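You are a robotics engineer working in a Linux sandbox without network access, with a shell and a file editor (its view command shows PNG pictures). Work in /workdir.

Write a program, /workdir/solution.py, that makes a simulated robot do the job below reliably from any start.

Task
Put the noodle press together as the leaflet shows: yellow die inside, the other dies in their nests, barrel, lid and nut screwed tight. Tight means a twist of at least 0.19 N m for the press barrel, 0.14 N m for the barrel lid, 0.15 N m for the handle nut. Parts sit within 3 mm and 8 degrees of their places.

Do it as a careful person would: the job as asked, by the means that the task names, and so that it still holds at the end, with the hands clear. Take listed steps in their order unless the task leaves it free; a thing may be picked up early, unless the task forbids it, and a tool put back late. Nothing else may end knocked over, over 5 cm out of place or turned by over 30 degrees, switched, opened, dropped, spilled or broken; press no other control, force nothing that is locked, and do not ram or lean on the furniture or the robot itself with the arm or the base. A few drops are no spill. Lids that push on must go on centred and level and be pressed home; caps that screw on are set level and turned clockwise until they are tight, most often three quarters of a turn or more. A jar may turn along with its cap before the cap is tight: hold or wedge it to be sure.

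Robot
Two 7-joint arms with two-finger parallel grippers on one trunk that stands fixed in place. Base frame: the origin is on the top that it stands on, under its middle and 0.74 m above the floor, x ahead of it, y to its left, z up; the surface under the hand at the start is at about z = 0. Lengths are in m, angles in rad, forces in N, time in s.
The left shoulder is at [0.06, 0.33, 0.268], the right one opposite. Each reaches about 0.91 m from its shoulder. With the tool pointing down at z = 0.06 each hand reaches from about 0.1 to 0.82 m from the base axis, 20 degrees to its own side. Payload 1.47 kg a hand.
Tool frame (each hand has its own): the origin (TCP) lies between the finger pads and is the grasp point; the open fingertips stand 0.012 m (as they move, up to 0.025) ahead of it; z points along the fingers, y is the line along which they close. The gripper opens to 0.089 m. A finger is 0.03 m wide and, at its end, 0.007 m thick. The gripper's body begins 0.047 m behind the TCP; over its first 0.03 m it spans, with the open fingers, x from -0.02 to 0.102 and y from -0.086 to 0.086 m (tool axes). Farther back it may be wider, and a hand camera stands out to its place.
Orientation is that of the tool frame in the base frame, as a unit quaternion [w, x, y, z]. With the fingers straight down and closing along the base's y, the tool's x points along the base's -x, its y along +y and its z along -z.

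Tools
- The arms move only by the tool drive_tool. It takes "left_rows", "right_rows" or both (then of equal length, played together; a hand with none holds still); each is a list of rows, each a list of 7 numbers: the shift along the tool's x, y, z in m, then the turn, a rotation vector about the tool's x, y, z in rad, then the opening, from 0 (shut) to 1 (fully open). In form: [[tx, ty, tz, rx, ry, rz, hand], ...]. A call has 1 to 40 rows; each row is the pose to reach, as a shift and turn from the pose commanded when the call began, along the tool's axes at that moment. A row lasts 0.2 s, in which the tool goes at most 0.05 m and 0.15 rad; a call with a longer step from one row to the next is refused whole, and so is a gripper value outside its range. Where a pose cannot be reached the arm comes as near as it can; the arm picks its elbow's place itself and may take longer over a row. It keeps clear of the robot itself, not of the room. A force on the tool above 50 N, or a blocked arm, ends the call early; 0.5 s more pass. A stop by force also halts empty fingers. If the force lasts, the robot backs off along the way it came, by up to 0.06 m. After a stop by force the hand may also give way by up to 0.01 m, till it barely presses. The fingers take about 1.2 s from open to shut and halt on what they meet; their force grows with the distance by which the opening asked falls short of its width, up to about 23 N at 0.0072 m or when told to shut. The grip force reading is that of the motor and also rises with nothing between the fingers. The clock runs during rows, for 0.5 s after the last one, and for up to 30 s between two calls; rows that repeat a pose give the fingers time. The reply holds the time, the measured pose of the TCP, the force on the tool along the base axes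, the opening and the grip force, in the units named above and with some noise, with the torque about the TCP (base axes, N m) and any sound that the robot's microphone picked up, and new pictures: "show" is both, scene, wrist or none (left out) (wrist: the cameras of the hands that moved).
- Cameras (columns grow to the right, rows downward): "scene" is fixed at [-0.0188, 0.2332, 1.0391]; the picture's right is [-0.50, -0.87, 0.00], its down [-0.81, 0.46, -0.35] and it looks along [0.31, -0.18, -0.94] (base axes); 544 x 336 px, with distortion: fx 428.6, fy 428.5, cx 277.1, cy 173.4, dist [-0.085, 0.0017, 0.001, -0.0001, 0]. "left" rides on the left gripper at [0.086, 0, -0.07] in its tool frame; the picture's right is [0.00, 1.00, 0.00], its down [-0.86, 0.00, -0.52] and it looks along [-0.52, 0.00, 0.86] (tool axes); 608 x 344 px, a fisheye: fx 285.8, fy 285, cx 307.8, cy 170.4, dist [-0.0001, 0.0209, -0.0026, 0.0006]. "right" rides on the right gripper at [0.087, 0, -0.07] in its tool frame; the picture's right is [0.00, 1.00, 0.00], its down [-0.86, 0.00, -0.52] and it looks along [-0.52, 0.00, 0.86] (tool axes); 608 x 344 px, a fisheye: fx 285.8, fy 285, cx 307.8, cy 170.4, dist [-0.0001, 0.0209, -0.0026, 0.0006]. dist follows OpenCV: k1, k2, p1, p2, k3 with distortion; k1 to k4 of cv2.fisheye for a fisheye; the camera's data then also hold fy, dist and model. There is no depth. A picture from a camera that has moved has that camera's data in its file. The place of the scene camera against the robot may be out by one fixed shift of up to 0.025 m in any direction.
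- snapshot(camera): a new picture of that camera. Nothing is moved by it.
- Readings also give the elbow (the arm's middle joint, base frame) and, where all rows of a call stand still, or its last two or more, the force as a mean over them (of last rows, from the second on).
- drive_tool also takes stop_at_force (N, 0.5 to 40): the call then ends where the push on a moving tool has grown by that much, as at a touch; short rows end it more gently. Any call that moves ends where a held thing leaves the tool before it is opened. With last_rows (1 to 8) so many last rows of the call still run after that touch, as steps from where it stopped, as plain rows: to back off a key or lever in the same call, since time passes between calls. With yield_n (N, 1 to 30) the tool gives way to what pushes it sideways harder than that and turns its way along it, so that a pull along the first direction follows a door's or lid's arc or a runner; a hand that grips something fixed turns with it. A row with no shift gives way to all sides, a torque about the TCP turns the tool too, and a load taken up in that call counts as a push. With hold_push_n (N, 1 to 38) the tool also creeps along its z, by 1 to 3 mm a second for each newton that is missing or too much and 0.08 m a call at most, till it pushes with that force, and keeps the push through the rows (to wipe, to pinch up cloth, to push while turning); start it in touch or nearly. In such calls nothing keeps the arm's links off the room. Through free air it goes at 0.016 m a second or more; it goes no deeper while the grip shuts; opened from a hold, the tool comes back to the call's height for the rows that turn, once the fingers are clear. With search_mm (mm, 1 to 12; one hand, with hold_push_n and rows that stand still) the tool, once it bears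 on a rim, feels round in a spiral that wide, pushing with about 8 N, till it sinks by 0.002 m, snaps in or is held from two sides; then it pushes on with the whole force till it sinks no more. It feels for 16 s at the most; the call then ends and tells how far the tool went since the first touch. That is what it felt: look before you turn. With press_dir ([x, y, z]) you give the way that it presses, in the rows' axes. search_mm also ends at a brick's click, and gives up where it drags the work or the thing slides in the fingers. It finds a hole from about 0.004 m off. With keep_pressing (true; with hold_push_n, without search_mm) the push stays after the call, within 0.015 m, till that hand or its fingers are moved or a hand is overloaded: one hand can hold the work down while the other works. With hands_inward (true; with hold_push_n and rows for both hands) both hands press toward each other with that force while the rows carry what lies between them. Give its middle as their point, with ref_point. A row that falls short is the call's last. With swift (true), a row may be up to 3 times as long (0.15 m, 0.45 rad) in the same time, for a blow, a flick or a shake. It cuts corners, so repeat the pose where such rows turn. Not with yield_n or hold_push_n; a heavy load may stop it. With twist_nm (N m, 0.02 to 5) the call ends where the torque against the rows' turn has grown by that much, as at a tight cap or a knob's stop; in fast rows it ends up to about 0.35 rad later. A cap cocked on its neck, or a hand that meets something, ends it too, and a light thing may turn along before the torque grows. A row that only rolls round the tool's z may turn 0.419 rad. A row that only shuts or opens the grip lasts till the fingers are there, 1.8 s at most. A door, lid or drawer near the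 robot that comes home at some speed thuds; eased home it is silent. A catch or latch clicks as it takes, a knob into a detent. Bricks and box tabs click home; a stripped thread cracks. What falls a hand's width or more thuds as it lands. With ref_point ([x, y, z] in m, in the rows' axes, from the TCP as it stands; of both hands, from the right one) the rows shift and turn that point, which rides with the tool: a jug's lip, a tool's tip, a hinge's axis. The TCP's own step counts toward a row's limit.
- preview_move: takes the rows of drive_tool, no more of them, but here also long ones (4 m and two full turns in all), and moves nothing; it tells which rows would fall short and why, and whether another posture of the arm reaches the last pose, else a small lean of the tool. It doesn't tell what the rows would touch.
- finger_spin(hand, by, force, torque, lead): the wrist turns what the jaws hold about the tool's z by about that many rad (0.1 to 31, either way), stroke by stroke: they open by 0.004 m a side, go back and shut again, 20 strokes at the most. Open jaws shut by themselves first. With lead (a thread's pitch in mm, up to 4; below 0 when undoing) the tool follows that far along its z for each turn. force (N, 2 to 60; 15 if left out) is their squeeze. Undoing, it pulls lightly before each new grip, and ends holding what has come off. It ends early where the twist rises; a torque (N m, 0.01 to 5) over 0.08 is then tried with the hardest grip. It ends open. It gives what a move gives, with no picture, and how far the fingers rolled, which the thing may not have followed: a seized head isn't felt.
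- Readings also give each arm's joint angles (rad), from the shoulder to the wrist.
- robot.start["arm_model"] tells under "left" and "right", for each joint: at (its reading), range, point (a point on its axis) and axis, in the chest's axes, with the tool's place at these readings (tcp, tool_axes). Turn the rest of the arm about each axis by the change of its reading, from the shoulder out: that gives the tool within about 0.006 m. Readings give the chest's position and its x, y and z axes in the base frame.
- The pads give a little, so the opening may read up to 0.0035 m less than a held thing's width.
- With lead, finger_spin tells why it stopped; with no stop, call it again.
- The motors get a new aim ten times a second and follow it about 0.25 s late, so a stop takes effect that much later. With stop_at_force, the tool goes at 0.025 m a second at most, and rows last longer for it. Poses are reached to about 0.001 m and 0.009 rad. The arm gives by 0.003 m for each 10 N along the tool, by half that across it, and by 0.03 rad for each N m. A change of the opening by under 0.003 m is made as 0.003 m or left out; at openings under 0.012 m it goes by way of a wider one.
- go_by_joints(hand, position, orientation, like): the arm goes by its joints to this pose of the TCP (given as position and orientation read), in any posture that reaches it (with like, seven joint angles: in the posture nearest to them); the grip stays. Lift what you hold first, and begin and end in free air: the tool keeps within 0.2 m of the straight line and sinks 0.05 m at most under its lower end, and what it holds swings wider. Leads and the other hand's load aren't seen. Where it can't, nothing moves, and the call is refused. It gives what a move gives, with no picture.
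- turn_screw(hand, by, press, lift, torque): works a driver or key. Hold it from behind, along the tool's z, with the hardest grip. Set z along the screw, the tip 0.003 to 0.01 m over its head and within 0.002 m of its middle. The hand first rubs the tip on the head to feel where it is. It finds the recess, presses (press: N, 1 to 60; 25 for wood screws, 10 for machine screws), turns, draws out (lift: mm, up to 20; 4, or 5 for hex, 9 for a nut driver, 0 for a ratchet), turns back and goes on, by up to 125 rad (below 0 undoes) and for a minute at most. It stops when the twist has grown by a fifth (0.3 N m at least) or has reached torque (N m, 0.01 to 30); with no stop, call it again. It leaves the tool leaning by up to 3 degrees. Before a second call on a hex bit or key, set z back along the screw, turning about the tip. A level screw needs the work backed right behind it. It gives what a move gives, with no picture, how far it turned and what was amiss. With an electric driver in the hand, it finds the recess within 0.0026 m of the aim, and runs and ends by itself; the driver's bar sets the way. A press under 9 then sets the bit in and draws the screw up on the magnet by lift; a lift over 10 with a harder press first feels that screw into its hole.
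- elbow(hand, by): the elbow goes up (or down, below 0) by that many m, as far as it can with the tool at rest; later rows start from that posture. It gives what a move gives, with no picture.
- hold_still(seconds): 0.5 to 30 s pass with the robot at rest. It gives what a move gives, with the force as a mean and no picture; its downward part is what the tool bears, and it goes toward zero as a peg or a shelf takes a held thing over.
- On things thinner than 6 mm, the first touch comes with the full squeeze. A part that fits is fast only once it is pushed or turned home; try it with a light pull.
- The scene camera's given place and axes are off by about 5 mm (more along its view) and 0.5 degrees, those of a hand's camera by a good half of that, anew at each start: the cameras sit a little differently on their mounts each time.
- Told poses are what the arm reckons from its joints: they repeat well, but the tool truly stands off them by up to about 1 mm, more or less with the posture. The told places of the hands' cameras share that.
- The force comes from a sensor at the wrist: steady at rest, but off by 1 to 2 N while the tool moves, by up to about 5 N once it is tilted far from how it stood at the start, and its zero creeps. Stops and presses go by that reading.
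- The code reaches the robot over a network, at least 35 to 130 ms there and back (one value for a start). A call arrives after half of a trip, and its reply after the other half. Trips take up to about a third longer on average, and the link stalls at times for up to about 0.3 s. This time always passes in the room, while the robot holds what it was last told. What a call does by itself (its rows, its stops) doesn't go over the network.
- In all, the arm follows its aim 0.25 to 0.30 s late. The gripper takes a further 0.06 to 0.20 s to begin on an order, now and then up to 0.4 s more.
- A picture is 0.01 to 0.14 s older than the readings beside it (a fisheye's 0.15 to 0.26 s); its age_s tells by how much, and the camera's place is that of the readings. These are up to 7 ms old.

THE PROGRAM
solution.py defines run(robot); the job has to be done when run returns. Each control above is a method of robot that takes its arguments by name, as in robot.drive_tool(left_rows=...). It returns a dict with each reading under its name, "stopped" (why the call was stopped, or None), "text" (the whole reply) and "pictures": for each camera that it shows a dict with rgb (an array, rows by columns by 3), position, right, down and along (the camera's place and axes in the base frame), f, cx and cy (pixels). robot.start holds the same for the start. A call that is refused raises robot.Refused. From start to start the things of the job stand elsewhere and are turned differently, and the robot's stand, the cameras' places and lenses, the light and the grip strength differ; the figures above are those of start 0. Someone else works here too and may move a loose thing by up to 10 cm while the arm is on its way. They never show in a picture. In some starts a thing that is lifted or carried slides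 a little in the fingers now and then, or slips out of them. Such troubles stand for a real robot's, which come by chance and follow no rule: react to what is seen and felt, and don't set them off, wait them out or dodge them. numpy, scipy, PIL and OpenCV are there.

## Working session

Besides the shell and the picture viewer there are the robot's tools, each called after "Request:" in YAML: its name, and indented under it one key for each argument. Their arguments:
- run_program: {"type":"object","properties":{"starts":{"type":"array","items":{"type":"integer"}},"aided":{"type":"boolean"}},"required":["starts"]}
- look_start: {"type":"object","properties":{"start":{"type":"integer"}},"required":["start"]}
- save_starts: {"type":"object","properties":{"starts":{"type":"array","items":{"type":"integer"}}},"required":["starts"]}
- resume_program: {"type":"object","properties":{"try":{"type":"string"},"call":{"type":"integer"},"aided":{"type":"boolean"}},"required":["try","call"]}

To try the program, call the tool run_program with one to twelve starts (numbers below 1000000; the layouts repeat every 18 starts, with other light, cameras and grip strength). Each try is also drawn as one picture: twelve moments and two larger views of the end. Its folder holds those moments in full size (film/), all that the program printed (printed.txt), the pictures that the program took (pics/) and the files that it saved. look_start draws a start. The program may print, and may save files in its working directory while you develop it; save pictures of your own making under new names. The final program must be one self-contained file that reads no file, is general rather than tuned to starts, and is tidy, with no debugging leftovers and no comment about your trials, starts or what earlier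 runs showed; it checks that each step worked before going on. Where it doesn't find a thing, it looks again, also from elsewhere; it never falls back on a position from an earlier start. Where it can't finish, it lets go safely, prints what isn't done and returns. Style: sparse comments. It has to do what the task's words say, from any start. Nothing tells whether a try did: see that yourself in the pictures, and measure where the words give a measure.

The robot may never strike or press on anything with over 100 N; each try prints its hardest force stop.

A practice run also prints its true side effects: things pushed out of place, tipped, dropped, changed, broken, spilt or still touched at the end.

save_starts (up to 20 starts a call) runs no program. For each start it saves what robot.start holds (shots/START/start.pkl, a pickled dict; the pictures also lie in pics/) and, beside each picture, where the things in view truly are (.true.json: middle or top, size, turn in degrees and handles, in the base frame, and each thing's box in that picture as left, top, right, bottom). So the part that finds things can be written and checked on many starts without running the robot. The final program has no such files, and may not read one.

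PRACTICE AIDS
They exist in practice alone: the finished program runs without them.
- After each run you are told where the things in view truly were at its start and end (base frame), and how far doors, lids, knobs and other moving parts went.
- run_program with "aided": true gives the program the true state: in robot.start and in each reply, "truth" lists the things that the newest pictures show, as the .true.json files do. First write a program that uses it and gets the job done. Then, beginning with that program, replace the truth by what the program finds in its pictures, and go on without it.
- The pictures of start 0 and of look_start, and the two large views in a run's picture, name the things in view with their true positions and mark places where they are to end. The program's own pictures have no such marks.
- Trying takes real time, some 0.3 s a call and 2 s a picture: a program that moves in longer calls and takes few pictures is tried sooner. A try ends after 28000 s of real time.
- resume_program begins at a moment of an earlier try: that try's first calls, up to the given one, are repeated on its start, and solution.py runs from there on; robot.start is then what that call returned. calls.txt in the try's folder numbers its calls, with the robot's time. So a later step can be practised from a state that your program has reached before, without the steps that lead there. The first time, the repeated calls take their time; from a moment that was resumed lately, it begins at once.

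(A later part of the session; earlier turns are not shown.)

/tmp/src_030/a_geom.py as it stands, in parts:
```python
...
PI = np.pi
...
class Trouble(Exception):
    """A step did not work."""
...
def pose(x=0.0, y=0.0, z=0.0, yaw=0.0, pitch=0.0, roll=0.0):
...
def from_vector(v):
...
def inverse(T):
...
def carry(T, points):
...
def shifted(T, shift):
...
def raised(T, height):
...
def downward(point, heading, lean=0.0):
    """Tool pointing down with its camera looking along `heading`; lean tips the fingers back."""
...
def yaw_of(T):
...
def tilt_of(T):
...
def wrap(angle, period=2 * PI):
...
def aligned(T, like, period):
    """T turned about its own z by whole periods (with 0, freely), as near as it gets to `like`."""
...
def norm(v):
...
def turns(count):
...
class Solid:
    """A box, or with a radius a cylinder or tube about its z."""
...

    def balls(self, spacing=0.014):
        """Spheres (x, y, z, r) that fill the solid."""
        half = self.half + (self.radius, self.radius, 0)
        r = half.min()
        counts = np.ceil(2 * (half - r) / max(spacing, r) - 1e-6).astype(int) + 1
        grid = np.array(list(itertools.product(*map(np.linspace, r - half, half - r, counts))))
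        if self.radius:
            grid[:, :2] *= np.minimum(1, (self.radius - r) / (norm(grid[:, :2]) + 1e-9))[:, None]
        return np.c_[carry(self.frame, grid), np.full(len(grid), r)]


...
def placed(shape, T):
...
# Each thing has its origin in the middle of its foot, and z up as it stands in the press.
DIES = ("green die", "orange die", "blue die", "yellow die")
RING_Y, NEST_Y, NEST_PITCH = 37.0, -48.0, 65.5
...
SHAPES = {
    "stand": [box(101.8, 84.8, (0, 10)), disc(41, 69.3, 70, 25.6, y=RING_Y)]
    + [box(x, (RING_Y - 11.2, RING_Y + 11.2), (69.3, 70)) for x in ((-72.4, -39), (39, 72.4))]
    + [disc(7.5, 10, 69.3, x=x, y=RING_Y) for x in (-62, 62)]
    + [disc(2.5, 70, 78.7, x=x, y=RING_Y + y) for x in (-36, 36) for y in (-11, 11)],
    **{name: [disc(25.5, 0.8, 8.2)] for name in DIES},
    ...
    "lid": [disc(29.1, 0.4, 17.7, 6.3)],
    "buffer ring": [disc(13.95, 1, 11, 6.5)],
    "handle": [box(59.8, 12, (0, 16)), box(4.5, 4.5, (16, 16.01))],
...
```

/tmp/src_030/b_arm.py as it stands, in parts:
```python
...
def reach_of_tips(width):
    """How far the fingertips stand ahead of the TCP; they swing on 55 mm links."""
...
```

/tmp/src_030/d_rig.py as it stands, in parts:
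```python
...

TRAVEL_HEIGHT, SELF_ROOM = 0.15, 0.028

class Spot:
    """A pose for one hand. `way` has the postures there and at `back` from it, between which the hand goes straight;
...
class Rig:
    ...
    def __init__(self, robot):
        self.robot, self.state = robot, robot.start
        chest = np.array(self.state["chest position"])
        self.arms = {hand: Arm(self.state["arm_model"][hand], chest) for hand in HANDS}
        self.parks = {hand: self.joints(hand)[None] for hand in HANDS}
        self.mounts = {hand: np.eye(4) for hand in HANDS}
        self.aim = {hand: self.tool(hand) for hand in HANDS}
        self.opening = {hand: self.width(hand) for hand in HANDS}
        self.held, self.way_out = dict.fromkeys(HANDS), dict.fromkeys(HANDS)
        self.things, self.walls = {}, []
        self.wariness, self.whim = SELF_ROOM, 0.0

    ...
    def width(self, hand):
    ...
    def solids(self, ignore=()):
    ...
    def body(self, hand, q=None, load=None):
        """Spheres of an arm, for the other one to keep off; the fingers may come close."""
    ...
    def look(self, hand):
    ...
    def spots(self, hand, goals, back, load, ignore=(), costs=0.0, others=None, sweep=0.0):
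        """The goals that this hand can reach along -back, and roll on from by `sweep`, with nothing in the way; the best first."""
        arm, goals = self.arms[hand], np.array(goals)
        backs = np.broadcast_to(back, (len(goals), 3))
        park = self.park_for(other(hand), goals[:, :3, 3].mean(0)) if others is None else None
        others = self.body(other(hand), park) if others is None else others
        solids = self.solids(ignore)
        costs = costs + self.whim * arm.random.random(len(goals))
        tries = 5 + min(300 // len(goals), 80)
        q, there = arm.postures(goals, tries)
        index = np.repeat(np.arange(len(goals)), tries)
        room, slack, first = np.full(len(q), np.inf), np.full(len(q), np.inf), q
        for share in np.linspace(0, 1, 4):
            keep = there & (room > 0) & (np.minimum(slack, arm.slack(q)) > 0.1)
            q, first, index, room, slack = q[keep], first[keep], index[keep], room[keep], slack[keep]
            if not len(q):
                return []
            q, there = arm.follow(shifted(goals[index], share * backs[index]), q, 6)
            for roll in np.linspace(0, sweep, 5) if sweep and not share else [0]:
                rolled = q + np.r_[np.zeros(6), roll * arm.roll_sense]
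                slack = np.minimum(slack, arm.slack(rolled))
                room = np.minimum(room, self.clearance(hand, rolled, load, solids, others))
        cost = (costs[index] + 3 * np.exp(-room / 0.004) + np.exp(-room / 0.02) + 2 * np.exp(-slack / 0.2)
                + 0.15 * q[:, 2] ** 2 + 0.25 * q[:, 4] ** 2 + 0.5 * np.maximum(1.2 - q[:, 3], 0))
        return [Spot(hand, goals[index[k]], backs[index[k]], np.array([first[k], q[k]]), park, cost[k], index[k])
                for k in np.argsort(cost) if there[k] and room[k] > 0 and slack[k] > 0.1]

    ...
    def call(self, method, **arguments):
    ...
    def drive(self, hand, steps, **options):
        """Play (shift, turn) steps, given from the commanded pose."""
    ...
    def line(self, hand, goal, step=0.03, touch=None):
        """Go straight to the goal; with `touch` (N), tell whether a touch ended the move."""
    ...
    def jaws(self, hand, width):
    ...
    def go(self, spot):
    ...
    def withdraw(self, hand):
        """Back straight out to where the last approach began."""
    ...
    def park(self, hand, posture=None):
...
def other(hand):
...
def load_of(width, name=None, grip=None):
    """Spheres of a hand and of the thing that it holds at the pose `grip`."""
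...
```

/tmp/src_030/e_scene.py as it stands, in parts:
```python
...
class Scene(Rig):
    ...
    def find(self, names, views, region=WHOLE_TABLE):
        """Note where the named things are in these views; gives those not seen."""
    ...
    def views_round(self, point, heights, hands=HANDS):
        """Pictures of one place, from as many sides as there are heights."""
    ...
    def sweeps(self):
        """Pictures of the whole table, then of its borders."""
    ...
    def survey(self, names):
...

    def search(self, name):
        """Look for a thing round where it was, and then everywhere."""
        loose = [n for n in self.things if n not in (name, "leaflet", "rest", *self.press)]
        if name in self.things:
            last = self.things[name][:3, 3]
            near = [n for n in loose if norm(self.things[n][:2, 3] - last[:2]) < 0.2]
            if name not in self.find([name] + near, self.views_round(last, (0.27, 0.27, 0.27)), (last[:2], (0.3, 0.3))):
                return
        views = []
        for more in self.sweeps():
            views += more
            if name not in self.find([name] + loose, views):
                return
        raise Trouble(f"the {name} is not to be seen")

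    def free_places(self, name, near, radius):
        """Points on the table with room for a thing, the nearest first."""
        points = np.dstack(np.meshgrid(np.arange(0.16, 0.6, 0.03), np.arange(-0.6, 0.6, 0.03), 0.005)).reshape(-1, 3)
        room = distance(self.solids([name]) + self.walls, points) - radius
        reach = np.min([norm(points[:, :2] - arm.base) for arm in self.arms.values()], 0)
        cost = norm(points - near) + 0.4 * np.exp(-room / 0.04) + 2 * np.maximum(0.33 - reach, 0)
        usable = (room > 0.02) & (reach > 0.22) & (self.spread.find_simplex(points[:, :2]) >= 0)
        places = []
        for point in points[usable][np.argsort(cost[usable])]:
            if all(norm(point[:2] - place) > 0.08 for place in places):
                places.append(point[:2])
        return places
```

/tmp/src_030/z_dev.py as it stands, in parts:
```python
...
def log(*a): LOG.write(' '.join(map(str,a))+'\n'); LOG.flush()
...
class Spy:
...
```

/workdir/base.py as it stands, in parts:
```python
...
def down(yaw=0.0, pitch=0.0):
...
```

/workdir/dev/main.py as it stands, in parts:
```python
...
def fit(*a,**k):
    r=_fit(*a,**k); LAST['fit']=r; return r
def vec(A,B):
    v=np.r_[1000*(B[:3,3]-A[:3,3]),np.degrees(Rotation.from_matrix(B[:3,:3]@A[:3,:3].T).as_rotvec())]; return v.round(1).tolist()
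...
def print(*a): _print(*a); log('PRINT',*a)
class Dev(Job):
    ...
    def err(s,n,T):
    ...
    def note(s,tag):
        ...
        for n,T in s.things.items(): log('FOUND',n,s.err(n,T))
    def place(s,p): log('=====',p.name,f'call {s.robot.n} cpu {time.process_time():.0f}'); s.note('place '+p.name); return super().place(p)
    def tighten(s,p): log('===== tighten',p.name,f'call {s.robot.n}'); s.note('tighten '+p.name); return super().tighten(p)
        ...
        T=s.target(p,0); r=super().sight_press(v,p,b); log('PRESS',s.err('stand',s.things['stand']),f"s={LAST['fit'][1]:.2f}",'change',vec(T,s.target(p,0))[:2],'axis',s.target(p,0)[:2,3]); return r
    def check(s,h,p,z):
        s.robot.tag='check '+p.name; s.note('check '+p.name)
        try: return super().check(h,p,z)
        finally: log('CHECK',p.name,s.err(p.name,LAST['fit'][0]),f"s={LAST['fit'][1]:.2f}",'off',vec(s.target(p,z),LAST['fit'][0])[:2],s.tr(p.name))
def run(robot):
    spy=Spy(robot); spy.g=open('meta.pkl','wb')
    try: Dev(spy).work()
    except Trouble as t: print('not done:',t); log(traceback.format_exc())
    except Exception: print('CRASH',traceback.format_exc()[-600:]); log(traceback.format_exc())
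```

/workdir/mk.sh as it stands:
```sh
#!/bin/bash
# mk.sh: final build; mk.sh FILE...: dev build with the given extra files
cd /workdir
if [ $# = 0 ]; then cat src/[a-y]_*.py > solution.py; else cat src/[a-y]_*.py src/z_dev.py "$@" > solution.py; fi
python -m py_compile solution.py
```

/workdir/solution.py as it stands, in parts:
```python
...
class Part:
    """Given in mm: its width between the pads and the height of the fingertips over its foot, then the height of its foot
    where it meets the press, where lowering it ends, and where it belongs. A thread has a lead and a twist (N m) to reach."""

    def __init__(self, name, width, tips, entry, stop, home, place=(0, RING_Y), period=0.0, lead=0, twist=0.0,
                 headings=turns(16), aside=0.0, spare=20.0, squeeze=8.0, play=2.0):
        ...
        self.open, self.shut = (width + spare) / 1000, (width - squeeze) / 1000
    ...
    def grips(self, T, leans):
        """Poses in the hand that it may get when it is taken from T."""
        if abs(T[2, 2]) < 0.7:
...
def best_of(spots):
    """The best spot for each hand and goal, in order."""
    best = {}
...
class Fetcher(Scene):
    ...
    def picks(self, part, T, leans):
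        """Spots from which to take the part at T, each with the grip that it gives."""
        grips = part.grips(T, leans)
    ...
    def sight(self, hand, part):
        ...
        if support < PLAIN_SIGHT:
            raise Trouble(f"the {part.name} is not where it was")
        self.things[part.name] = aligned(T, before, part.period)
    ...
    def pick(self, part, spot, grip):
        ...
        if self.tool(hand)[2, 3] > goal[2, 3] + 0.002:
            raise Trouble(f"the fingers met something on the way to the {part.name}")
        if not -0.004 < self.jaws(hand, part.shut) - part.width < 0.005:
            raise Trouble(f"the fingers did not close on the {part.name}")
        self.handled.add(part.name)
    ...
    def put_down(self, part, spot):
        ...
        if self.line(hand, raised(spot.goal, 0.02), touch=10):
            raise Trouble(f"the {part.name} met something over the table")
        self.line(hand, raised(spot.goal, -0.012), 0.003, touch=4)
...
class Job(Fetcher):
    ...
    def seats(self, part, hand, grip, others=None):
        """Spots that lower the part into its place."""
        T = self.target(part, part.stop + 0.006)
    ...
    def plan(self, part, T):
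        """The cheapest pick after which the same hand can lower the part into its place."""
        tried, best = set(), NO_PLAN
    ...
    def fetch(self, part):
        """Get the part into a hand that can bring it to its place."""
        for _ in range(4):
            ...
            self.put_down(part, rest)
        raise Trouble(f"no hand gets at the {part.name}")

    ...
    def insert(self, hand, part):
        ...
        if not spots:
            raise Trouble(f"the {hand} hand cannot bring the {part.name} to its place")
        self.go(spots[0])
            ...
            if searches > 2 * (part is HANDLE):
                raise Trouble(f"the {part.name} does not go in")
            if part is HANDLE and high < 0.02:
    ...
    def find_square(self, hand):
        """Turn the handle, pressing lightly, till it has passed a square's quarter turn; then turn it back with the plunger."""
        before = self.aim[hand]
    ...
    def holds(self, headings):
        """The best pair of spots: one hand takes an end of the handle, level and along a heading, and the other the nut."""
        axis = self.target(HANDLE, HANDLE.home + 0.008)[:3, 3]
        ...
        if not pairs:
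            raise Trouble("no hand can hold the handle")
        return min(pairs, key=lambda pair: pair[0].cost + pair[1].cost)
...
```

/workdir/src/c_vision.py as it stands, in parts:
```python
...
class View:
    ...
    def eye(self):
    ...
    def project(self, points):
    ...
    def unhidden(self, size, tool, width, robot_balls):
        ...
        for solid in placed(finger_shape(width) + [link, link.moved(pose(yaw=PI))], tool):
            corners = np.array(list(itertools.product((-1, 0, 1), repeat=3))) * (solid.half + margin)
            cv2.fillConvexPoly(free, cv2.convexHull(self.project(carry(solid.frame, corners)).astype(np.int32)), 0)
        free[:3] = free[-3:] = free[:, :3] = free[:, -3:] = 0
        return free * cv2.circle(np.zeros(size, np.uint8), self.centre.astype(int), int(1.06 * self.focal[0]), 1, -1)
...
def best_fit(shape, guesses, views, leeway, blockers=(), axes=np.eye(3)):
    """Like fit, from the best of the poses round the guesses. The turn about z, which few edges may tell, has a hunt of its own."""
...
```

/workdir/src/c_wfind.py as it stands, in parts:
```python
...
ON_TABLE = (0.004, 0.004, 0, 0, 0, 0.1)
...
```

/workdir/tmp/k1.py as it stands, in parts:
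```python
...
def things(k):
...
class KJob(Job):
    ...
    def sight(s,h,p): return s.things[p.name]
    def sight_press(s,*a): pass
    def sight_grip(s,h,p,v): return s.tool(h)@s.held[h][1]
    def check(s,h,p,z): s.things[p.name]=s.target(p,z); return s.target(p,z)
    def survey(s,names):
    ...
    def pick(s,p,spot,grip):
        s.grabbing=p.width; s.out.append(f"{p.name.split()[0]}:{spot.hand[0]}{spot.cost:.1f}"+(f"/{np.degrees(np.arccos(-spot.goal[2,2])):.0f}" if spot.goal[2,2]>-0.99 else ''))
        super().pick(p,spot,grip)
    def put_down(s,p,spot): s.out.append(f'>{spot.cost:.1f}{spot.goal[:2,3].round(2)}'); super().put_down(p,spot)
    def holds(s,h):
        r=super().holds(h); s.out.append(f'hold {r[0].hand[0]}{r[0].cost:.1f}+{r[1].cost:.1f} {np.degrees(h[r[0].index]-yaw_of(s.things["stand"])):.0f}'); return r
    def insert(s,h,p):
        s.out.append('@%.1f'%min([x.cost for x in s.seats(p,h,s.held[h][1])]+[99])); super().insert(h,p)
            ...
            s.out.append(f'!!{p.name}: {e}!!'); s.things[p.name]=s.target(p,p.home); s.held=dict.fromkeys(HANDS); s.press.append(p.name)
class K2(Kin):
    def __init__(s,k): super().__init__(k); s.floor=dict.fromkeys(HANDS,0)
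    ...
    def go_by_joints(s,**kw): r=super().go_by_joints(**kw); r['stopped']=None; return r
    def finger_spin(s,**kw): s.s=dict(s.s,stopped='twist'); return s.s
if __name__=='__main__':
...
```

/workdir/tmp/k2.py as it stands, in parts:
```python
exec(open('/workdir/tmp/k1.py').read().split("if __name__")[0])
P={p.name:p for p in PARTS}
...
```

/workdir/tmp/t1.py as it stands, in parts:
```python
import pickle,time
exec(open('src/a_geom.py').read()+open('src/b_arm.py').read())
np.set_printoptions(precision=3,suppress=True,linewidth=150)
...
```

```bash
cd /workdir; python - <<'E'
p='src/a_geom.py'; s=open(p).read()
s=s.replace('''    def balls(self, spacing=0.014):''','''    def corners(self):
        ring = np.c_[np.cos(turns(16)), np.sin(turns(16))].round(9)
        rim = self.radius * ring + np.sign(ring) * self.half[:2]
        return carry(self.frame, np.array([(x, y, side * self.half[2]) for x, y in rim for side in (-1, 1)]))

    def balls(self, spacing=0.014):''')
open(p,'w').write(s)

p='src/c_vision.py'; s=open(p).read()
s=s.replace('''            corners = np.array(list(itertools.product((-1, 0, 1), repeat=3))) * (solid.half + margin)
            cv2.fillConvexPoly(free, cv2.convexHull(self.project(carry(solid.frame, corners)).astype(np.int32)), 0)
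''','''            corners = Solid(solid.frame, solid.half + margin).corners()
            cv2.fillConvexPoly(free, cv2.convexHull(self.project(corners).astype(np.int32)), 0)
''')
open(p,'w').write(s)

p='src/d_rig.py'; s=open(p).read()
s=s.replace("self.wariness, self.whim = SELF_ROOM, 0.0","self.attempt = 0")
s=s.replace("self.wariness","SELF_ROOM")
s=s.replace("costs = costs + self.whim * arm.random.random(len(goals))","costs = costs + 0.5 * self.attempt * arm.random.random(len(goals))")
open(p,'w').write(s)

p='src/e_scene.py'; s=open(p).read()
old=s[s.index("    def search(self, name):"):s.index("    def free_places(")]
new='''    def loose(self):
        return [name for name in self.things if name not in ("leaflet", "rest", *self.press)]

    def find_near(self, name, views):
        """Whether the views show a thing round where it was; its neighbours may have moved too."""
        last = self.things[name][:2, 3]
        near = {other for other in self.loose() if norm(self.things[other][:2, 3] - last) < 0.2}
        return name not in self.find(sorted(near | {name}), views, (last, (0.3, 0.3)))

    def find_anywhere(self, name):
        views = []
        for more in self.sweeps():
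            views += more
            if name not in self.find(sorted({name, *self.loose()}), views):
                return
        raise Trouble(f"the {name} is not to be seen")

    def find_press(self):
        """Find the stand anew, and with it what has been built on it."""
        before = self.things["stand"]
        views = self.views_round(before[:3, 3], (0.33,) * 4)
        built = {name: self.things.pop(name) for name in self.press[1:]}
        try:
            if not self.find_near("stand", views):
                self.find_anywhere("stand")
        finally:
            self.things.update({name: self.things["stand"] @ inverse(before) @ T for name, T in built.items()})

'''
s=s.replace(old,new)
open(p,'w').write(s)
E
cat > src/f_job.py <<'E'


# ---------------------------------------------------------------- the parts

class Part:
    """Given in mm: its width between the pads and the height of the fingertips over its foot, then the height of its foot
    where it meets the press, where lowering it ends, and where it belongs. A thread has a lead and a twist (N m) to reach."""

    def __init__(self, name, width, tips, entry, stop, home, place=(0, RING_Y), period=0.0, lead=0, twist=0.0,
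                 headings=turns(16), aside=0.0, spare=20.0, squeeze=8.0, play=2.0):
        self.name, self.shape, self.period, self.lead, self.twist, self.headings = name, SHAPES[name], period, lead, twist, headings
        self.width, self.tips, self.entry, self.stop, self.home, self.aside, self.play = np.array([width, tips, entry, stop, home, aside, play]) / 1000
        self.open, self.shut = (width + spare) / 1000, (width - squeeze) / 1000
        self.place = np.array(place) / 1000
        self.hull = np.vstack([np.zeros(3)] + [solid.corners() for solid in self.shape])
        self.length, self.radius = self.hull[:, 2].max(), norm(self.hull[:, :2]).max()

    def middle(self, T):
        return T[:3, 3] + self.length / 2 * T[:3, 2]

    def heights(self, T):
        return carry(T, self.hull)[:, 2]

    def settled(self, T, point):
        """T, tipped the short way to stand or lie on the table at a point."""
        axis = np.cross(T[:3, 2], (0, 0, 1))
        T = from_vector(np.r_[0, 0, 0, axis / (norm(axis) + 1e-9) * wrap(tilt_of(T), PI / 2)]) @ T
        return shifted(T, np.r_[point[:2] - self.middle(T)[:2], -self.heights(T).min()])

    def grips(self, T, leans):
        """Poses in the hand that it may get when it is taken from T."""
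        reach = reach_of_tips(self.width)
        if abs(T[2, 2]) < 0.7:
            point, heading = T[:3, 3] + min(self.length / 2, 0.045) * T[:3, 2], np.arctan2(T[1, 2], T[0, 2])
            tools = [downward(point, heading + turn, lean) @ pose(z=min(self.length / 3, 0.014) - reach) for turn in (0, PI) for lean in leans]
            tools = [raised(tool, max(0.002 - carry(tool, np.array([(-0.015, 0, reach), (0.015, 0, reach)]))[:, 2].min(), 0)) for tool in tools]
        else:
            foot = pose(*self.middle(T) - (0, 0, self.length / 2), yaw_of(T))
            tools = [foot @ downward((0, 0, self.tips), heading, lean) @ pose(0.013 * np.sign(lean), aside, -reach)
                     for heading in self.headings for aside in {self.aside, -self.aside} for lean in ([0] if self.aside else leans)]
        return inverse(np.array(tools)) @ T


PARTS = [
    *(Part(name, 50.8, 3, 16, 12.5, 10, (k * NEST_PITCH, NEST_Y)) for k, name in zip((-1, 0, 1), DIES)),
    Part("holder", 58.8, 17, 73, 64, 64, period=PI),
    Part("yellow die", 50.8, 5, 94, 89, 72),
    Part("gasket", 8.4, 0, 94, 94, 81, aside=21.1, spare=7.6, squeeze=8.4),
    Part("barrel", 50.8, 48, 94, 94, 86, lead=3, twist=0.33, spare=24),
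    Part("plunger", 12, 95, 166, 81, 81, spare=28),
    Part("lid", 58, 7, 213, 161, 153, lead=3, twist=0.3, play=4),
    Part("buffer ring", 28, 3, 213, 186, 171, squeeze=6, play=17),
    Part("handle", 24, 3, 213, 187, 187, period=PI, headings=(0, PI)),
    Part("nut", 25.6, 4, 213, 209, 203, lead=1, twist=0.22),
]
GASKET, BARREL, HANDLE, NUT = (PARTS[k] for k in (5, 6, 10, 11))
LEANS = np.radians([0, 22, -22, 40, -37, 52, -50])
STROKE = 5 * PI / 8
NO_PLAN = np.inf, None, None, None
PLAIN_SIGHT = 0.3


def best_of(spots):
    """The best spot for each hand and goal, in order."""
    best = {}
    for spot in sorted(spots, key=lambda s: s.cost):
        best.setdefault((spot.hand, spot.index), spot)
    return list(best.values())


def cheapest(*plans):
    return min(plans, key=lambda plan: plan[0])


def way_back(tools):
    return np.array([0, 0, 0.15]) - 0.1 * tools[..., :3, 2] * (1, 1, 0)


# ---------------------------------------------------------------- taking things from the table

class Fetcher(Scene):
    """Picks parts up and puts them down."""

    def picks(self, part, T, leans):
        """Spots from which to take the part at T, each with the grip that it gives."""
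        grips = part.grips(T, leans)
        tools = T @ inverse(grips)
        ignore = [part.name] + ["rest"] * (part is GASKET and T[2, 3] > 0.012)
        costs = np.arccos(np.clip(-tools[:, 2, 2], 0, 1)) * (tilt_of(T) < 0.7)
        spots = best_of(s for hand in HANDS for s in self.spots(hand, tools, way_back(tools), load_of(part.open), ignore, costs))
        return [(spot, grips[spot.index]) for spot in spots]

    def rests(self, part, hand, grip, point):
        """Spots that set the part down at a point of the table; upright costs least."""
        ways = (part.settled(downward((0, 0, 0), 0, lean) @ grip, np.zeros(2)) for lean in (-0.5, 0.5))
        ways = {round(tilt_of(T) / (PI / 2)): T for T in ways}
        tools = np.array([pose(*point, 0.006, yaw) @ T @ inverse(grip) for T in ways.values() for yaw in turns(16)])
        return self.spots(hand, tools, way_back(tools), load_of(part.open), [part.name], 4.0 * np.repeat(list(ways), 16))

    def sight(self, hand, part):
        """Look at a part that lies under the hand. After a search for it, a poor view is let pass."""
        before = self.things[part.name]
        T, support = best_fit(part.shape, [before], [self.look(hand)], ON_TABLE, self.solids([part.name]))
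        if support > PLAIN_SIGHT:
            self.things[part.name] = aligned(T, before, part.period)
        elif not self.attempt:
            raise Trouble(f"the {part.name} is not where it was")
        return self.things[part.name]

    def pick(self, part, spot, grip):
        hand = spot.hand
        self.withdraw(hand)
        self.jaws(hand, part.open)
        self.go(spot)
        T = self.sight(hand, part)
        goal = T @ inverse(grip)
        above = part.heights(T).max() + 0.05 - goal[2, 3]
        self.line(hand, shifted(goal, spot.back * above / spot.back[2]), touch=10)
        T = self.sight(hand, part)
        goal = T @ inverse(grip)
        if part.tips:
            self.line(hand, goal, 0.005, touch=8)
        else:
            self.line(hand, raised(goal, -0.003), 0.003, touch=2.5)
        if self.tool(hand)[2, 3] > goal[2, 3] + 0.002:
            raise Trouble(f"the fingers met something on the way to the {part.name}")
        excess = self.jaws(hand, part.shut) - part.width
        if not -min(part.width / 6, 0.004) < excess < 0.005:
            raise Trouble(f"the fingers did not close on the {part.name}")
        # Only the knurled half, which belongs at the bottom, is this wide.
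        if part is BARREL and tilt_of(T) < 0.1 and excess > 0.002:
            T = T @ pose(z=part.length, roll=PI)
        self.handled.add(part.name)
        del self.things[part.name]
        self.held[hand] = part.name, shifted(inverse(self.tool(hand)) @ T, (0, (inverse(goal) @ self.tool(hand))[1, 3], 0))
        self.withdraw(hand)

    def release(self, hand, part, T):
        self.held[hand], self.things[part.name] = None, T
        self.jaws(hand, min(part.open, part.width + 0.008))

    def put_down(self, part, spot):
        hand, grip = spot.hand, self.held[spot.hand][1]
        self.go(spot)
        if self.line(hand, raised(spot.goal, 0.025), touch=10):
            raise Trouble(f"the {part.name} met something over the table")
        self.line(hand, raised(spot.goal, -0.012), 0.003, touch=4)
        T = self.tool(hand) @ grip
        self.release(hand, part, part.settled(T, part.middle(T)))
        self.jaws(hand, part.open)
        self.withdraw(hand)


# ---------------------------------------------------------------- building the press

class Job(Fetcher):

    def __init__(self, robot):
        super().__init__(robot)
        self.handle_turn, self.done = 0.0, []

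    def target(self, part, height):
        return self.things["stand"] @ pose(*part.place, height, self.handle_turn * (part is HANDLE))

    def seats(self, part, hand, grip, others=None):
        """Spots that lower the part into its place."""
        T = self.target(part, part.stop + 0.006)
        tools = np.array([T @ pose(yaw=yaw) @ inverse(grip) for yaw in turns(2 if part.period else 16)])
        if tools[0, 2, 2] > -0.98:
            return []
        return self.spots(hand, tools, (0, 0, max(part.entry + 0.035, 0.15) - part.stop), load_of(part.open), [part.name],
                          others=others, sweep=STROKE * bool(part.lead or part is HANDLE))

    def plan(self, part, T):
        """The cheapest pick after which the same hand can lower the part into its place."""
        tried, best = set(), NO_PLAN
        for spot, grip in self.picks(part, T, [0]) if tilt_of(T) < 0.07 else []:
            key = spot.hand, spot.index if part.period else grip[1, 3] > 0.01
            if key not in tried and spot.cost < best[0] - 0.7:
                tried.add(key)
                for seat in self.seats(part, spot.hand, grip)[:1]:
                    best = cheapest(best, (spot.cost + seat.cost, spot, grip, None))
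        return best

    def detour(self, part, T, picks):
        """The cheapest way from one of these picks to a better place on the table, and on from there:
        its cost, the spot and grip to take the part, and the spot to set it down."""
        radius = part.radius if tilt_of(T) < 0.7 else max(part.radius, part.length / 2)
        best, fallback = NO_PLAN, 20
        for number, point in enumerate(self.free_places(part.name, T[:3, 3], radius)[:12] if picks else []):
            if best[0] < 1.5 + number:
                break
            later = 1 + min(self.plan(part, pose(*point))[0], fallback)
            for spot, grip in picks:
                for rest in self.rests(part, spot.hand, grip, point)[:1] if later + spot.cost < best[0] else []:
                    best = cheapest(best, (later + spot.cost + rest.cost, spot, grip, rest))
        return best

    def fetch(self, part):
        """Get the part into a hand that can bring it to its place."""
        for _ in range(5):
            T = self.things[part.name]
            plan = self.plan(part, T)
            if plan[0] > 3:
                picks = self.picks(part, T, LEANS)
                picks = [pick for hand in HANDS for pick in [p for p in picks if p[0].hand == hand][:4 if tilt_of(T) < 0.7 else 14]]
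                plan = cheapest(plan, self.detour(part, T, picks))
            _, spot, grip, rest = plan
            if not spot:
                break
            self.pick(part, spot, grip)
            if not rest:
                return spot.hand
            self.put_down(part, rest)
        raise Trouble(f"no hand gets at the {part.name}")

    def set_aside(self, hand, part):
        """Put down what the hand holds."""
        grip = self.held[hand][1]
        rest = self.detour(part, self.tool(hand) @ grip, [(Spot(hand, *[None] * 4, 0, 0), grip)])[3]
        if not rest:
            raise Trouble(f"there is no place to put the {part.name} down")
        self.put_down(part, rest)

    def sight_press(self, views, part, blockers):
        """Correct the place of the press from views of where this part goes; tells whether it shows plainly."""
        T = self.target(part, part.entry)
        shape = placed([s for name in self.press if name != part.name for s in placed(SHAPES[name], self.things[name])], inverse(T))
        seen, support = best_fit(shape, [T], views, (0.002, 0.002, 0, 0, 0, 0.01), blockers)
        if support > PLAIN_SIGHT:
            self.things.update({name: seen @ inverse(T) @ self.things[name] for name in self.press})
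        return support > PLAIN_SIGHT

    def sight_grip(self, hand, part, view):
        """The pose of the part in the hand."""
        tool = self.tool(hand)
        T, support = best_fit(part.shape, [tool @ self.held[hand][1]], [view], (0.0015, 0.0003, 0.0002, 0.002, 0.003, 0.04), axes=tool[:3, :3])
        if support < PLAIN_SIGHT and self.attempt < 2:
            raise Trouble(f"the {part.name} has slid in the fingers")
        return T

    def insert(self, hand, part):
        spots = self.seats(part, hand, self.held[hand][1])
        if not spots:
            raise Trouble(f"the {hand} hand cannot bring the {part.name} to its place")
        self.go(spots[0])
        if self.line(hand, raised(spots[0].goal, part.entry + 0.03 - part.stop), touch=10):
            raise Trouble(f"the {part.name} met something over the press")
        view = self.look(hand)
        T = self.sight_grip(hand, part, view)
        if not self.sight_press([view], part, placed(part.shape, T)) and not self.press_doubted:
            self.press_doubted = True
            raise Trouble("the press is not where it was")
        target = aligned(self.target(part, part.stop), T, part.period)
        goal = target @ inverse(pose(*T[:3, 3], yaw_of(T))) @ self.tool(hand)
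        self.line(hand, raised(goal, part.entry - part.stop + 0.008), touch=8)
        for searches in itertools.count():
            self.line(hand, raised(goal, -0.004), 0.003, touch=4)
            high = self.tool(hand)[2, 3] - goal[2, 3]
            if high < part.play:
                break
            if searches > 2 * (part is HANDLE):
                raise Trouble(f"the {part.name} does not go in")
            if part is HANDLE and high < 0.02:
                self.find_square(hand)
            else:
                self.drive(hand, np.zeros((2, 6)), hold_push_n=5, search_mm=3)
            goal[:2, 3] = self.tool(hand)[:2, 3]
        self.line(hand, raised(self.aim[hand], 0.001))
        self.release(hand, part, self.target(part, part.stop if part.lead else part.home))
        self.withdraw(hand)

    def find_square(self, hand):
        """Turn the handle, pressing lightly, till it has passed a square's quarter turn; then turn it back with the plunger."""
        before = self.aim[hand]
        self.drive(hand, np.outer(np.arange(1, 41), (0, 0, 0, 0, 0, 0.042)), hold_push_n=3)
        self.line(hand, shifted(before, self.tool(hand)[:3, 3] - before[:3, 3]))

    def seen_in_place(self, part, height, views):
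        """The part's pose, if the views show it in its place with its foot at this height."""
        if views and self.sight_press(views, part, placed(part.shape, self.target(part, height))):
            target = self.target(part, height)
            T, support = best_fit(part.shape, [target], views, (0.0015, 0.0015, 0, 0, 0, 0.04), self.solids([part.name]))
            if support > 0.36 and norm((T - target)[:2, 3]) < 0.004:
                self.things[part.name] = target
                if part.name not in self.press:
                    self.press.append(part.name)
                return T
        return None

    def check(self, hand, part, height):
        T = self.seen_in_place(part, height, [self.look(hand)])
        if T is None:
            if part.name in self.press:
                self.press.remove(part.name)
            raise Trouble(f"the {part.name} does not seem to sit in its place")
        return T

    def turners(self, part, hands=HANDS, others=None):
        grip = part.grips(np.eye(4), [0])[0]
        return best_of(spot for hand in hands for spot in self.seats(part, hand, grip, others))

    def holds(self, headings):
        """The best pair of spots: one hand takes an end of the handle, level and along a heading, and the other the nut."""
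        axis = self.target(HANDLE, HANDLE.home + 0.008)[:3, 3]
        tools = np.array([downward(axis, heading, -PI / 2) @ pose(z=-0.063) for heading in headings])
        costs = 0.3 * (np.abs(wrap(headings - yaw_of(self.things["stand"]), PI)) > 0.01)
        load, pairs = load_of(0.05), []
        for hold in best_of(s for hand in HANDS for s in self.spots(hand, tools, -0.06 * tools[:, :3, 2], load, ["handle", "nut"], costs)):
            if len(pairs) < 4:
                others = self.body(hold.hand, hold.way, load)
                pairs += [(hold, turner) for turner in self.turners(NUT, [other(hold.hand)], others)[:1]]
        if not pairs:
            raise Trouble("no hand can hold the handle")
        return min(pairs, key=lambda pair: pair[0].cost + pair[1].cost)

    def choose_handle_turn(self):
        turn = turns(24)
        self.handle_turn = turn[self.holds(yaw_of(self.things["stand"]) + turn)[0].index] % PI

    def stroke(self, hand, angle, **options):
        """Turn what is between the jaws clockwise, and roll back with them open; tells whether the twist ended it."""
        before = self.aim[hand]
        stopped = self.call("finger_spin", hand=hand, by=angle, force=20, **options)
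        self.aim[hand], self.opening[hand] = self.tool(hand), self.width(hand)
        self.line(hand, raised(before, self.aim[hand][2, 3] - before[2, 3]))
        if stopped and "twist" not in stopped:
            raise Trouble(f"turning failed: {stopped}")
        return bool(stopped)

    def tighten(self, part):
        hold, spot = self.holds(yaw_of(self.things["handle"]) + turns(2)) if part is NUT else (None, None)
        spot = spot or next(iter(self.turners(part)), None)
        if not spot:
            raise Trouble(f"no hand can turn the {part.name}")
        hand = spot.hand
        if hold:
            self.jaws(hold.hand, 0.05)
            self.go(hold)
            if self.line(hold.hand, hold.goal, 0.005, touch=6) or self.jaws(hold.hand, HANDLE.shut) < 0.02:
                raise Trouble("the fingers did not close on the handle")
        self.withdraw(hand)
        self.jaws(hand, part.open)
        self.go(spot)
        T = self.check(hand, part, self.things[part.name][2, 3])
        if self.line(hand, shifted(spot.goal, T[:3, 3] - (*spot.goal[:2, 3], part.stop + 0.006)), 0.005, touch=6):
            raise Trouble(f"the fingers met something on the way to the {part.name}")
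        sink = part.lead / 1000 * STROKE / (2 * PI)
        for _ in range(int((part.stop - part.home) / sink) + 8):
            if self.stroke(hand, STROKE, torque=part.twist, lead=part.lead) and self.stroke(hand, 1.0, torque=part.twist, lead=part.lead):
                break
            self.things[part.name] = self.target(part, max(self.things[part.name][2, 3] - sink, part.home))
        else:
            raise Trouble(f"the {part.name} does not get tight")
        if hold:
            self.jaws(hold.hand, 0.05)
            self.park(hold.hand)
            if self.handle_turn > 0.1:
                for _ in range(2):
                    self.stroke(hand, self.handle_turn / 2)
                self.handle_turn = 0.0
                self.things["handle"] = self.target(HANDLE, HANDLE.home)
        self.withdraw(hand)
        self.check(hand, part, part.home)

    def let_go(self, part):
        """Free both hands, and get them clear."""
        for hand in HANDS:
            if self.way_out[hand] is not None and not self.held[hand]:
                self.jaws(hand, max(part.open, self.width(hand) + 0.008 * (part is NUT)))
            self.withdraw(hand)
        for hand in HANDS:
            if self.held[hand]:
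                self.set_aside(hand, part)

    def search(self, part):
        """Look for a part round where it was, in its place, and then everywhere."""
        if part.name in self.things:
            last = self.things[part.name][:3, 3]
            views = self.views_round(last, (0.27 + last[2] * 0.6,) * 3)
            if self.find_near(part.name, views):
                return
            if norm((last - self.target(part, 0)[:3, 3])[:2]) < 0.06:
                for height in (part.stop, part.home) if part.lead else (part.home,):
                    if self.seen_in_place(part, height, views) is not None:
                        return
        self.find_anywhere(part.name)

    def mount(self, part):
        """One attempt at a step of the leaflet; a later one first sets right what went wrong."""
        if self.attempt:
            in_hand = any(self.held.values())
            self.let_go(part)
            if self.press_doubted:
                self.find_press()
            if not in_hand and part.name not in self.press:
                self.search(part)
        elif part.name not in self.things:
            self.search(part)
        if part.name not in self.press:
            if part is HANDLE:
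                self.choose_handle_turn()
            hand = self.fetch(part)
            self.insert(hand, part)
            self.check(hand, part, part.stop if part.lead else part.home)
        if part.lead:
            self.tighten(part)

    def work(self):
        self.survey([part.name for part in PARTS])
        for part in PARTS:
            self.press_doubted = False
            for self.attempt in range(8):
                try:
                    self.mount(part)
                    self.done.append(part.name)
                    break
                except Trouble as trouble:
                    print(trouble)
            else:
                return self.let_go(part)

    def clear_hands(self):
        for hand in HANDS:
            self.withdraw(hand)
            self.park(hand)


def run(robot):
    job = Job(robot)
    for stage in (job.work, job.clear_hands):
        try:
            stage()
        except Trouble as trouble:
            print(trouble)
    missing = [part.name for part in PARTS if part.name not in job.done]
    print("not done: " + ", ".join(missing) if missing else "the press is put together")
E
python - <<'E'
p='/workdir/dev/main.py'; s=open(p).read()
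s=s.replace("""    def place(s,p): log('=====',p.name,f'call {s.robot.n} cpu {time.process_time():.0f}'); s.note('place '+p.name); return super().place(p)""",
"""    def mount(s,p): log('=====' if not s.attempt else '--- again',p.name,f'call {s.robot.n} cpu {time.process_time():.0f}'); s.note('place '+p.name); return super().mount(p)
    def search(s,p):
        s.note('search '+p.name)
        try: return super().search(p)
        finally: log('SEARCH',p.name,s.err(p.name,s.things[p.name]) if p.name in s.things else '',p.name in s.press); s.note('searched '+p.name)""")
s=s.replace("""        s.robot.tag='check '+p.name; s.note('check '+p.name)
        try: return super().check(h,p,z)
        finally: log('CHECK'""","""        s.robot.tag='check '+p.name; s.note('check '+p.name)
        return super().check(h,p,z)
    def seen_in_place(s,p,z,views):
        try: return super().seen_in_place(p,z,views)
        finally: log('CHECK'""")
old=s[s.index("def run(robot):"):]
s=s.replace(old,'''_run=run
def run(robot):
    global Job
    spy=Spy(robot); spy.g=open('meta.pkl','wb'); Job=Dev
    try: _run(spy)
    except Exception: print('CRASH',traceback.format_exc()[-600:]); log(traceback.format_exc())
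''')
s=s.replace("return r\n    def sight_press","return r\n    def sight_press")
open(p,'w').write(s)
p='/workdir/tmp/k1.py'; s=open(p).read()
s=s.replace("def sight_press(s,*a): pass","def sight_press(s,*a): return True")
s=s.replace("def check(s,h,p,z): s.things[p.name]=s.target(p,z); return s.target(p,z)","""def check(s,h,p,z):
        s.things[p.name]=s.target(p,z)
        if p.name not in s.press: s.press.append(p.name)
        return s.target(p,z)""")
old=s[s.index("    def place(s,p):"):s.index("class K2")]
s=s.replace(old,"""    def mount(s,p):
        try: super().mount(p)
        except Trouble as e:
            s.out.append(f'!!{p.name}: {e}!!'); s.things[p.name]=s.target(p,p.home); s.held=dict.fromkeys(HANDS); s.press.append(p.name)
""")
s=s.replace("s.grabbing=p.width;","s.grabbing=p.width;").replace("def holds(s,h):\n","def holds(s,h):\n        s.grabbing=0.024\n")
open(p,'w').write(s)
E
export OMP_NUM_THREADS=1; ./mk.sh dev/main.py; (timeout 560 python tmp/k1.py 3 9 14 > tmp/k1a.txt 2>&1 &  timeout 560 python tmp/k1.py 2 17 10 > tmp/k1b.txt 2>&1; wait); cat tmp/k1a.txt tmp/k1b.txt
```

```text
Traceback (most recent call last):
  File "/workdir/tmp/k1.py", line 54, in <module>
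    try: j.work()
         ~~~~~~^^
  File "/workdir/src/f_job.py", line 415, in work
    self.mount(part)
    ~~~~~~~~~~^^^^^^
  File "/workdir/tmp/k1.py", line 42, in mount
    try: super().mount(p)
         ~~~~~~~~~~~~~^^^
  File "/workdir/src/f_job.py", line 403, in mount
    hand = self.fetch(part)
  File "/workdir/src/f_job.py", line 203, in fetch
    plan = self.plan(part, T)
  File "/workdir/src/f_job.py", line 177, in plan
    for spot, grip in self.picks(part, T, [0]) if tilt_of(T) < 0.07 else []:
                      ~~~~~~~~~~^^^^^^^^^^^^^^
  File "/workdir/src/f_job.py", line 88, in picks
    ignore = [part.name] + ["rest"] * (part is GASKET and T[2, 3] > 0.012)
                           ~~~~~~~~~^~~~~~~~~~~~~~~~~~~~~~~~~~~~~~~~~~~~~~
TypeError: can't multiply sequence by non-int of type 'numpy.bool'
3 14s n=105 green:r0.4 @0.6 orange:r0.9/22 >0.2[0.16 0.09] orange:r0.3 @1.0 blue:l0.3 @1.0 holder:l0.2 @0.6 yellow:r0.3 @0.7
Traceback (most recent call last):
  File "/workdir/tmp/k1.py", line 54, in <module>
    try: j.work()
         ~~~~~~^^
  File "/workdir/src/f_job.py", line 415, in work
    self.mount(part)
    ~~~~~~~~~~^^^^^^
  File "/workdir/tmp/k1.py", line 42, in mount
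    try: super().mount(p)
         ~~~~~~~~~~~~~^^^
  File "/workdir/src/f_job.py", line 403, in mount
    hand = self.fetch(part)
  File "/workdir/src/f_job.py", line 203, in fetch
    plan = self.plan(part, T)
  File "/workdir/src/f_job.py", line 177, in plan
    for spot, grip in self.picks(part, T, [0]) if tilt_of(T) < 0.07 else []:
                      ~~~~~~~~~~^^^^^^^^^^^^^^
  File "/workdir/src/f_job.py", line 88, in picks
    ignore = [part.name] + ["rest"] * (part is GASKET and T[2, 3] > 0.012)
                           ~~~~~~~~~^~~~~~~~~~~~~~~~~~~~~~~~~~~~~~~~~~~~~~
TypeError: can't multiply sequence by non-int of type 'numpy.bool'
9 14s n=101 green:l0.3 @0.6 orange:l0.7/22 >0.2[ 0.28 -0.24] orange:l0.3 @1.0 blue:l0.3 @0.6 holder:r0.2 @0.4 yellow:r0.3 @0.7
Traceback (most recent call last):
  File "/workdir/tmp/k1.py", line 54, in <module>
    try: j.work()
         ~~~~~~^^
  File "/workdir/src/f_job.py", line 415, in work
    self.mount(part)
    ~~~~~~~~~~^^^^^^
  File "/workdir/tmp/k1.py", line 42, in mount
    try: super().mount(p)
         ~~~~~~~~~~~~~^^^
  File "/workdir/src/f_job.py", line 403, in mount
    hand = self.fetch(part)
  File "/workdir/src/f_job.py", line 203, in fetch
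    plan = self.plan(part, T)
  File "/workdir/src/f_job.py", line 177, in plan
    for spot, grip in self.picks(part, T, [0]) if tilt_of(T) < 0.07 else []:
                      ~~~~~~~~~~^^^^^^^^^^^^^^
  File "/workdir/src/f_job.py", line 88, in picks
    ignore = [part.name] + ["rest"] * (part is GASKET and T[2, 3] > 0.012)
                           ~~~~~~~~~^~~~~~~~~~~~~~~~~~~~~~~~~~~~~~~~~~~~~~
TypeError: can't multiply sequence by non-int of type 'numpy.bool'
14 26s n=131 green:l0.7 @0.6 [route 7s] orange:l0.6 @1.0 blue:r0.9/22 >0.2[ 0.28 -0.  ] blue:l0.4 @0.6 holder:l0.3 @0.6 yellow:l0.5 @0.7
Traceback (most recent call last):
  File "/workdir/tmp/k1.py", line 54, in <module>
    try: j.work()
         ~~~~~~^^
  File "/workdir/src/f_job.py", line 415, in work
    self.mount(part)
    ~~~~~~~~~~^^^^^^
  File "/workdir/tmp/k1.py", line 42, in mount
    try: super().mount(p)
         ~~~~~~~~~~~~~^^^
  File "/workdir/src/f_job.py", line 403, in mount
    hand = self.fetch(part)
  File "/workdir/src/f_job.py", line 203, in fetch
    plan = self.plan(part, T)
  File "/workdir/src/f_job.py", line 177, in plan
    for spot, grip in self.picks(part, T, [0]) if tilt_of(T) < 0.07 else []:
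                      ~~~~~~~~~~^^^^^^^^^^^^^^
  File "/workdir/src/f_job.py", line 88, in picks
    ignore = [part.name] + ["rest"] * (part is GASKET and T[2, 3] > 0.012)
                           ~~~~~~~~~^~~~~~~~~~~~~~~~~~~~~~~~~~~~~~~~~~~~~~
TypeError: can't multiply sequence by non-int of type 'numpy.bool'
2 10s n=98 green:l0.3 @0.6 orange:r0.4 @1.8 blue:l0.3 @0.6 holder:l0.2 @0.6 yellow:l1.0 @0.7
Traceback (most recent call last):
  File "/workdir/tmp/k1.py", line 54, in <module>
    try: j.work()
         ~~~~~~^^
  File "/workdir/src/f_job.py", line 415, in work
    self.mount(part)
    ~~~~~~~~~~^^^^^^
  File "/workdir/tmp/k1.py", line 42, in mount
    try: super().mount(p)
         ~~~~~~~~~~~~~^^^
  File "/workdir/src/f_job.py", line 403, in mount
    hand = self.fetch(part)
  File "/workdir/src/f_job.py", line 203, in fetch
    plan = self.plan(part, T)
  File "/workdir/src/f_job.py", line 177, in plan
    for spot, grip in self.picks(part, T, [0]) if tilt_of(T) < 0.07 else []:
                      ~~~~~~~~~~^^^^^^^^^^^^^^
  File "/workdir/src/f_job.py", line 88, in picks
    ignore = [part.name] + ["rest"] * (part is GASKET and T[2, 3] > 0.012)
                           ~~~~~~~~~^~~~~~~~~~~~~~~~~~~~~~~~~~~~~~~~~~~~~~
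TypeError: can't multiply sequence by non-int of type 'numpy.bool'
17 10s n=91 green:l0.3 @0.6 orange:r0.3 @1.2 blue:r0.3 @0.6 holder:r0.1 @0.5 yellow:l0.4 @0.7
Traceback (most recent call last):
  File "/workdir/tmp/k1.py", line 54, in <module>
    try: j.work()
         ~~~~~~^^
  File "/workdir/src/f_job.py", line 415, in work
    self.mount(part)
    ~~~~~~~~~~^^^^^^
  File "/workdir/tmp/k1.py", line 42, in mount
    try: super().mount(p)
         ~~~~~~~~~~~~~^^^
  File "/workdir/src/f_job.py", line 403, in mount
    hand = self.fetch(part)
  File "/workdir/src/f_job.py", line 203, in fetch
    plan = self.plan(part, T)
  File "/workdir/src/f_job.py", line 177, in plan
    for spot, grip in self.picks(part, T, [0]) if tilt_of(T) < 0.07 else []:
                      ~~~~~~~~~~^^^^^^^^^^^^^^
  File "/workdir/src/f_job.py", line 88, in picks
    ignore = [part.name] + ["rest"] * (part is GASKET and T[2, 3] > 0.012)
                           ~~~~~~~~~^~~~~~~~~~~~~~~~~~~~~~~~~~~~~~~~~~~~~~
TypeError: can't multiply sequence by non-int of type 'numpy.bool'
10 15s n=109 green:r0.6 @0.6 orange:l0.5 @1.2 blue:l1.0/22 >0.2[0.37 0.45] blue:l0.5 @0.6 holder:l1.4/37 >0.3[0.37 0.48] holder:l0.3 @0.6 yellow:l0.3 @0.7
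```

```bash
cd /workdir; export OMP_NUM_THREADS=1; sed -i 's/ignore = \[part.name\] + \["rest"\] \* (part is GASKET and T\[2, 3\] > 0.012)/ignore = [part.name, "rest"] if part is GASKET and T[2, 3] > 0.012 else [part.name]/' src/f_job.py; ./mk.sh dev/main.py; (timeout 560 python tmp/k1.py 3 9 14 > tmp/k1a.txt 2>&1 &  timeout 560 python tmp/k1.py 2 17 10 > tmp/k1b.txt 2>&1; wait); cat tmp/k1a.txt tmp/k1b.txt | tail -30
```

```text
3 46s n=319 green:r0.4 @0.6 orange:r0.9/22 >0.2[0.16 0.09] orange:r0.3 @1.0 blue:l0.3 @1.0 holder:l0.2 @0.6 yellow:r0.3 @0.7 gasket:l1.3 @2.7 barrel:r0.6/52 >0.2[ 0.31 -0.12] barrel:l0.0 @0.1 plunger:l1.4/50 >0.1[ 0.32 -0.12] plunger:l0.0 @0.5 lid:l0.3 @0.4 buffer:r0.6 @0.4 hold l0.9+0.4 45 handle:r0.3 @0.9 nut:l0.3 @0.5 hold l0.9+0.5 45
9 50s n=289 green:l0.3 @0.6 orange:l0.7/22 >0.2[ 0.28 -0.24] orange:l0.3 @1.0 blue:l0.3 @0.6 holder:r0.2 @0.4 yellow:r0.3 @0.7 gasket:r0.7 @2.7 barrel:r0.5/52 >0.3[ 0.58 -0.21] barrel:r0.0 @0.1 plunger:r0.2 @0.5 lid:r0.2 @0.4 buffer:r1.2 @0.4 hold r0.8+0.4 105 handle:r0.3 @0.8 nut:r0.4 @0.5 hold r0.8+0.5 105
14 72s n=338 green:l0.7 @0.6 [route 8s] orange:l0.6 @1.0 blue:r0.9/22 >0.2[ 0.28 -0.  ] blue:l0.4 @0.6 holder:l0.3 @0.6 yellow:l0.5 @0.7 gasket:r0.2 @3.3 barrel:r1.2/22 >0.7[ 0.38 -0.  ] barrel:l0.1 @0.1 plunger:r0.0 @0.8 lid:r0.2 @0.8 buffer:r0.5 @0.7 hold r0.8+0.4 45 handle:r0.3 @1.2 nut:r1.1 @0.7 hold r0.8+0.5 45
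2 69s n=305 green:l0.3 @0.6 orange:r0.4 @1.8 blue:l0.3 @0.6 holder:l0.2 @0.6 yellow:l1.0 @0.7 gasket:l0.2 @2.7 barrel:r0.5/52 >0.2[ 0.43 -0.18] barrel:l0.0 @0.1 plunger:r1.1/37 >0.0[ 0.43 -0.18] plunger:l0.0 @0.5 lid:l0.3 @0.4 buffer:r0.3 @0.8 hold l0.9+0.6 105 handle:r0.6 @1.2 nut:r0.3 @0.8 hold l0.9+0.8 -255 [route 5s] [route 5s]
17 76s n=312 green:l0.3 @0.6 orange:r0.3 @1.2 blue:r0.3 @0.6 holder:r0.1 @0.5 yellow:l0.4 @0.7 gasket:r0.2 @2.8 barrel:r0.9/37 >0.3[ 0.4  -0.49] barrel:r0.2 @0.1 plunger:r0.4 @0.6 lid:l0.2 @0.4 buffer:r1.4/22 >0.3[ 0.43 -0.39] buffer:r0.4 @0.5 hold r0.8+0.4 255 handle:r0.3 @0.9 nut:l4.1/37 >0.5[0.34 0.06] nut:r0.3 @0.5 hold r0.8+0.5 255 [route 5s] [route 14s] !!nut: no free way for the right arm!!
10 43s n=299 green:r0.6 @0.6 orange:l0.5 @1.2 blue:l1.0/22 >0.2[0.37 0.45] blue:l0.5 @0.6 holder:l1.4/37 >0.3[0.37 0.48] holder:l0.3 @0.6 yellow:l0.3 @0.7 gasket:l0.4 @2.8 barrel:r0.8/22 >0.8[0.26 0.06] barrel:r0.1 @0.1 plunger:l0.0 @0.5 lid:l0.2 @0.4 buffer:r0.3 @0.6 hold l0.8+0.5 300 handle:l0.5 @0.7 nut:l0.3 @0.5 hold l0.8+0.6 300
```

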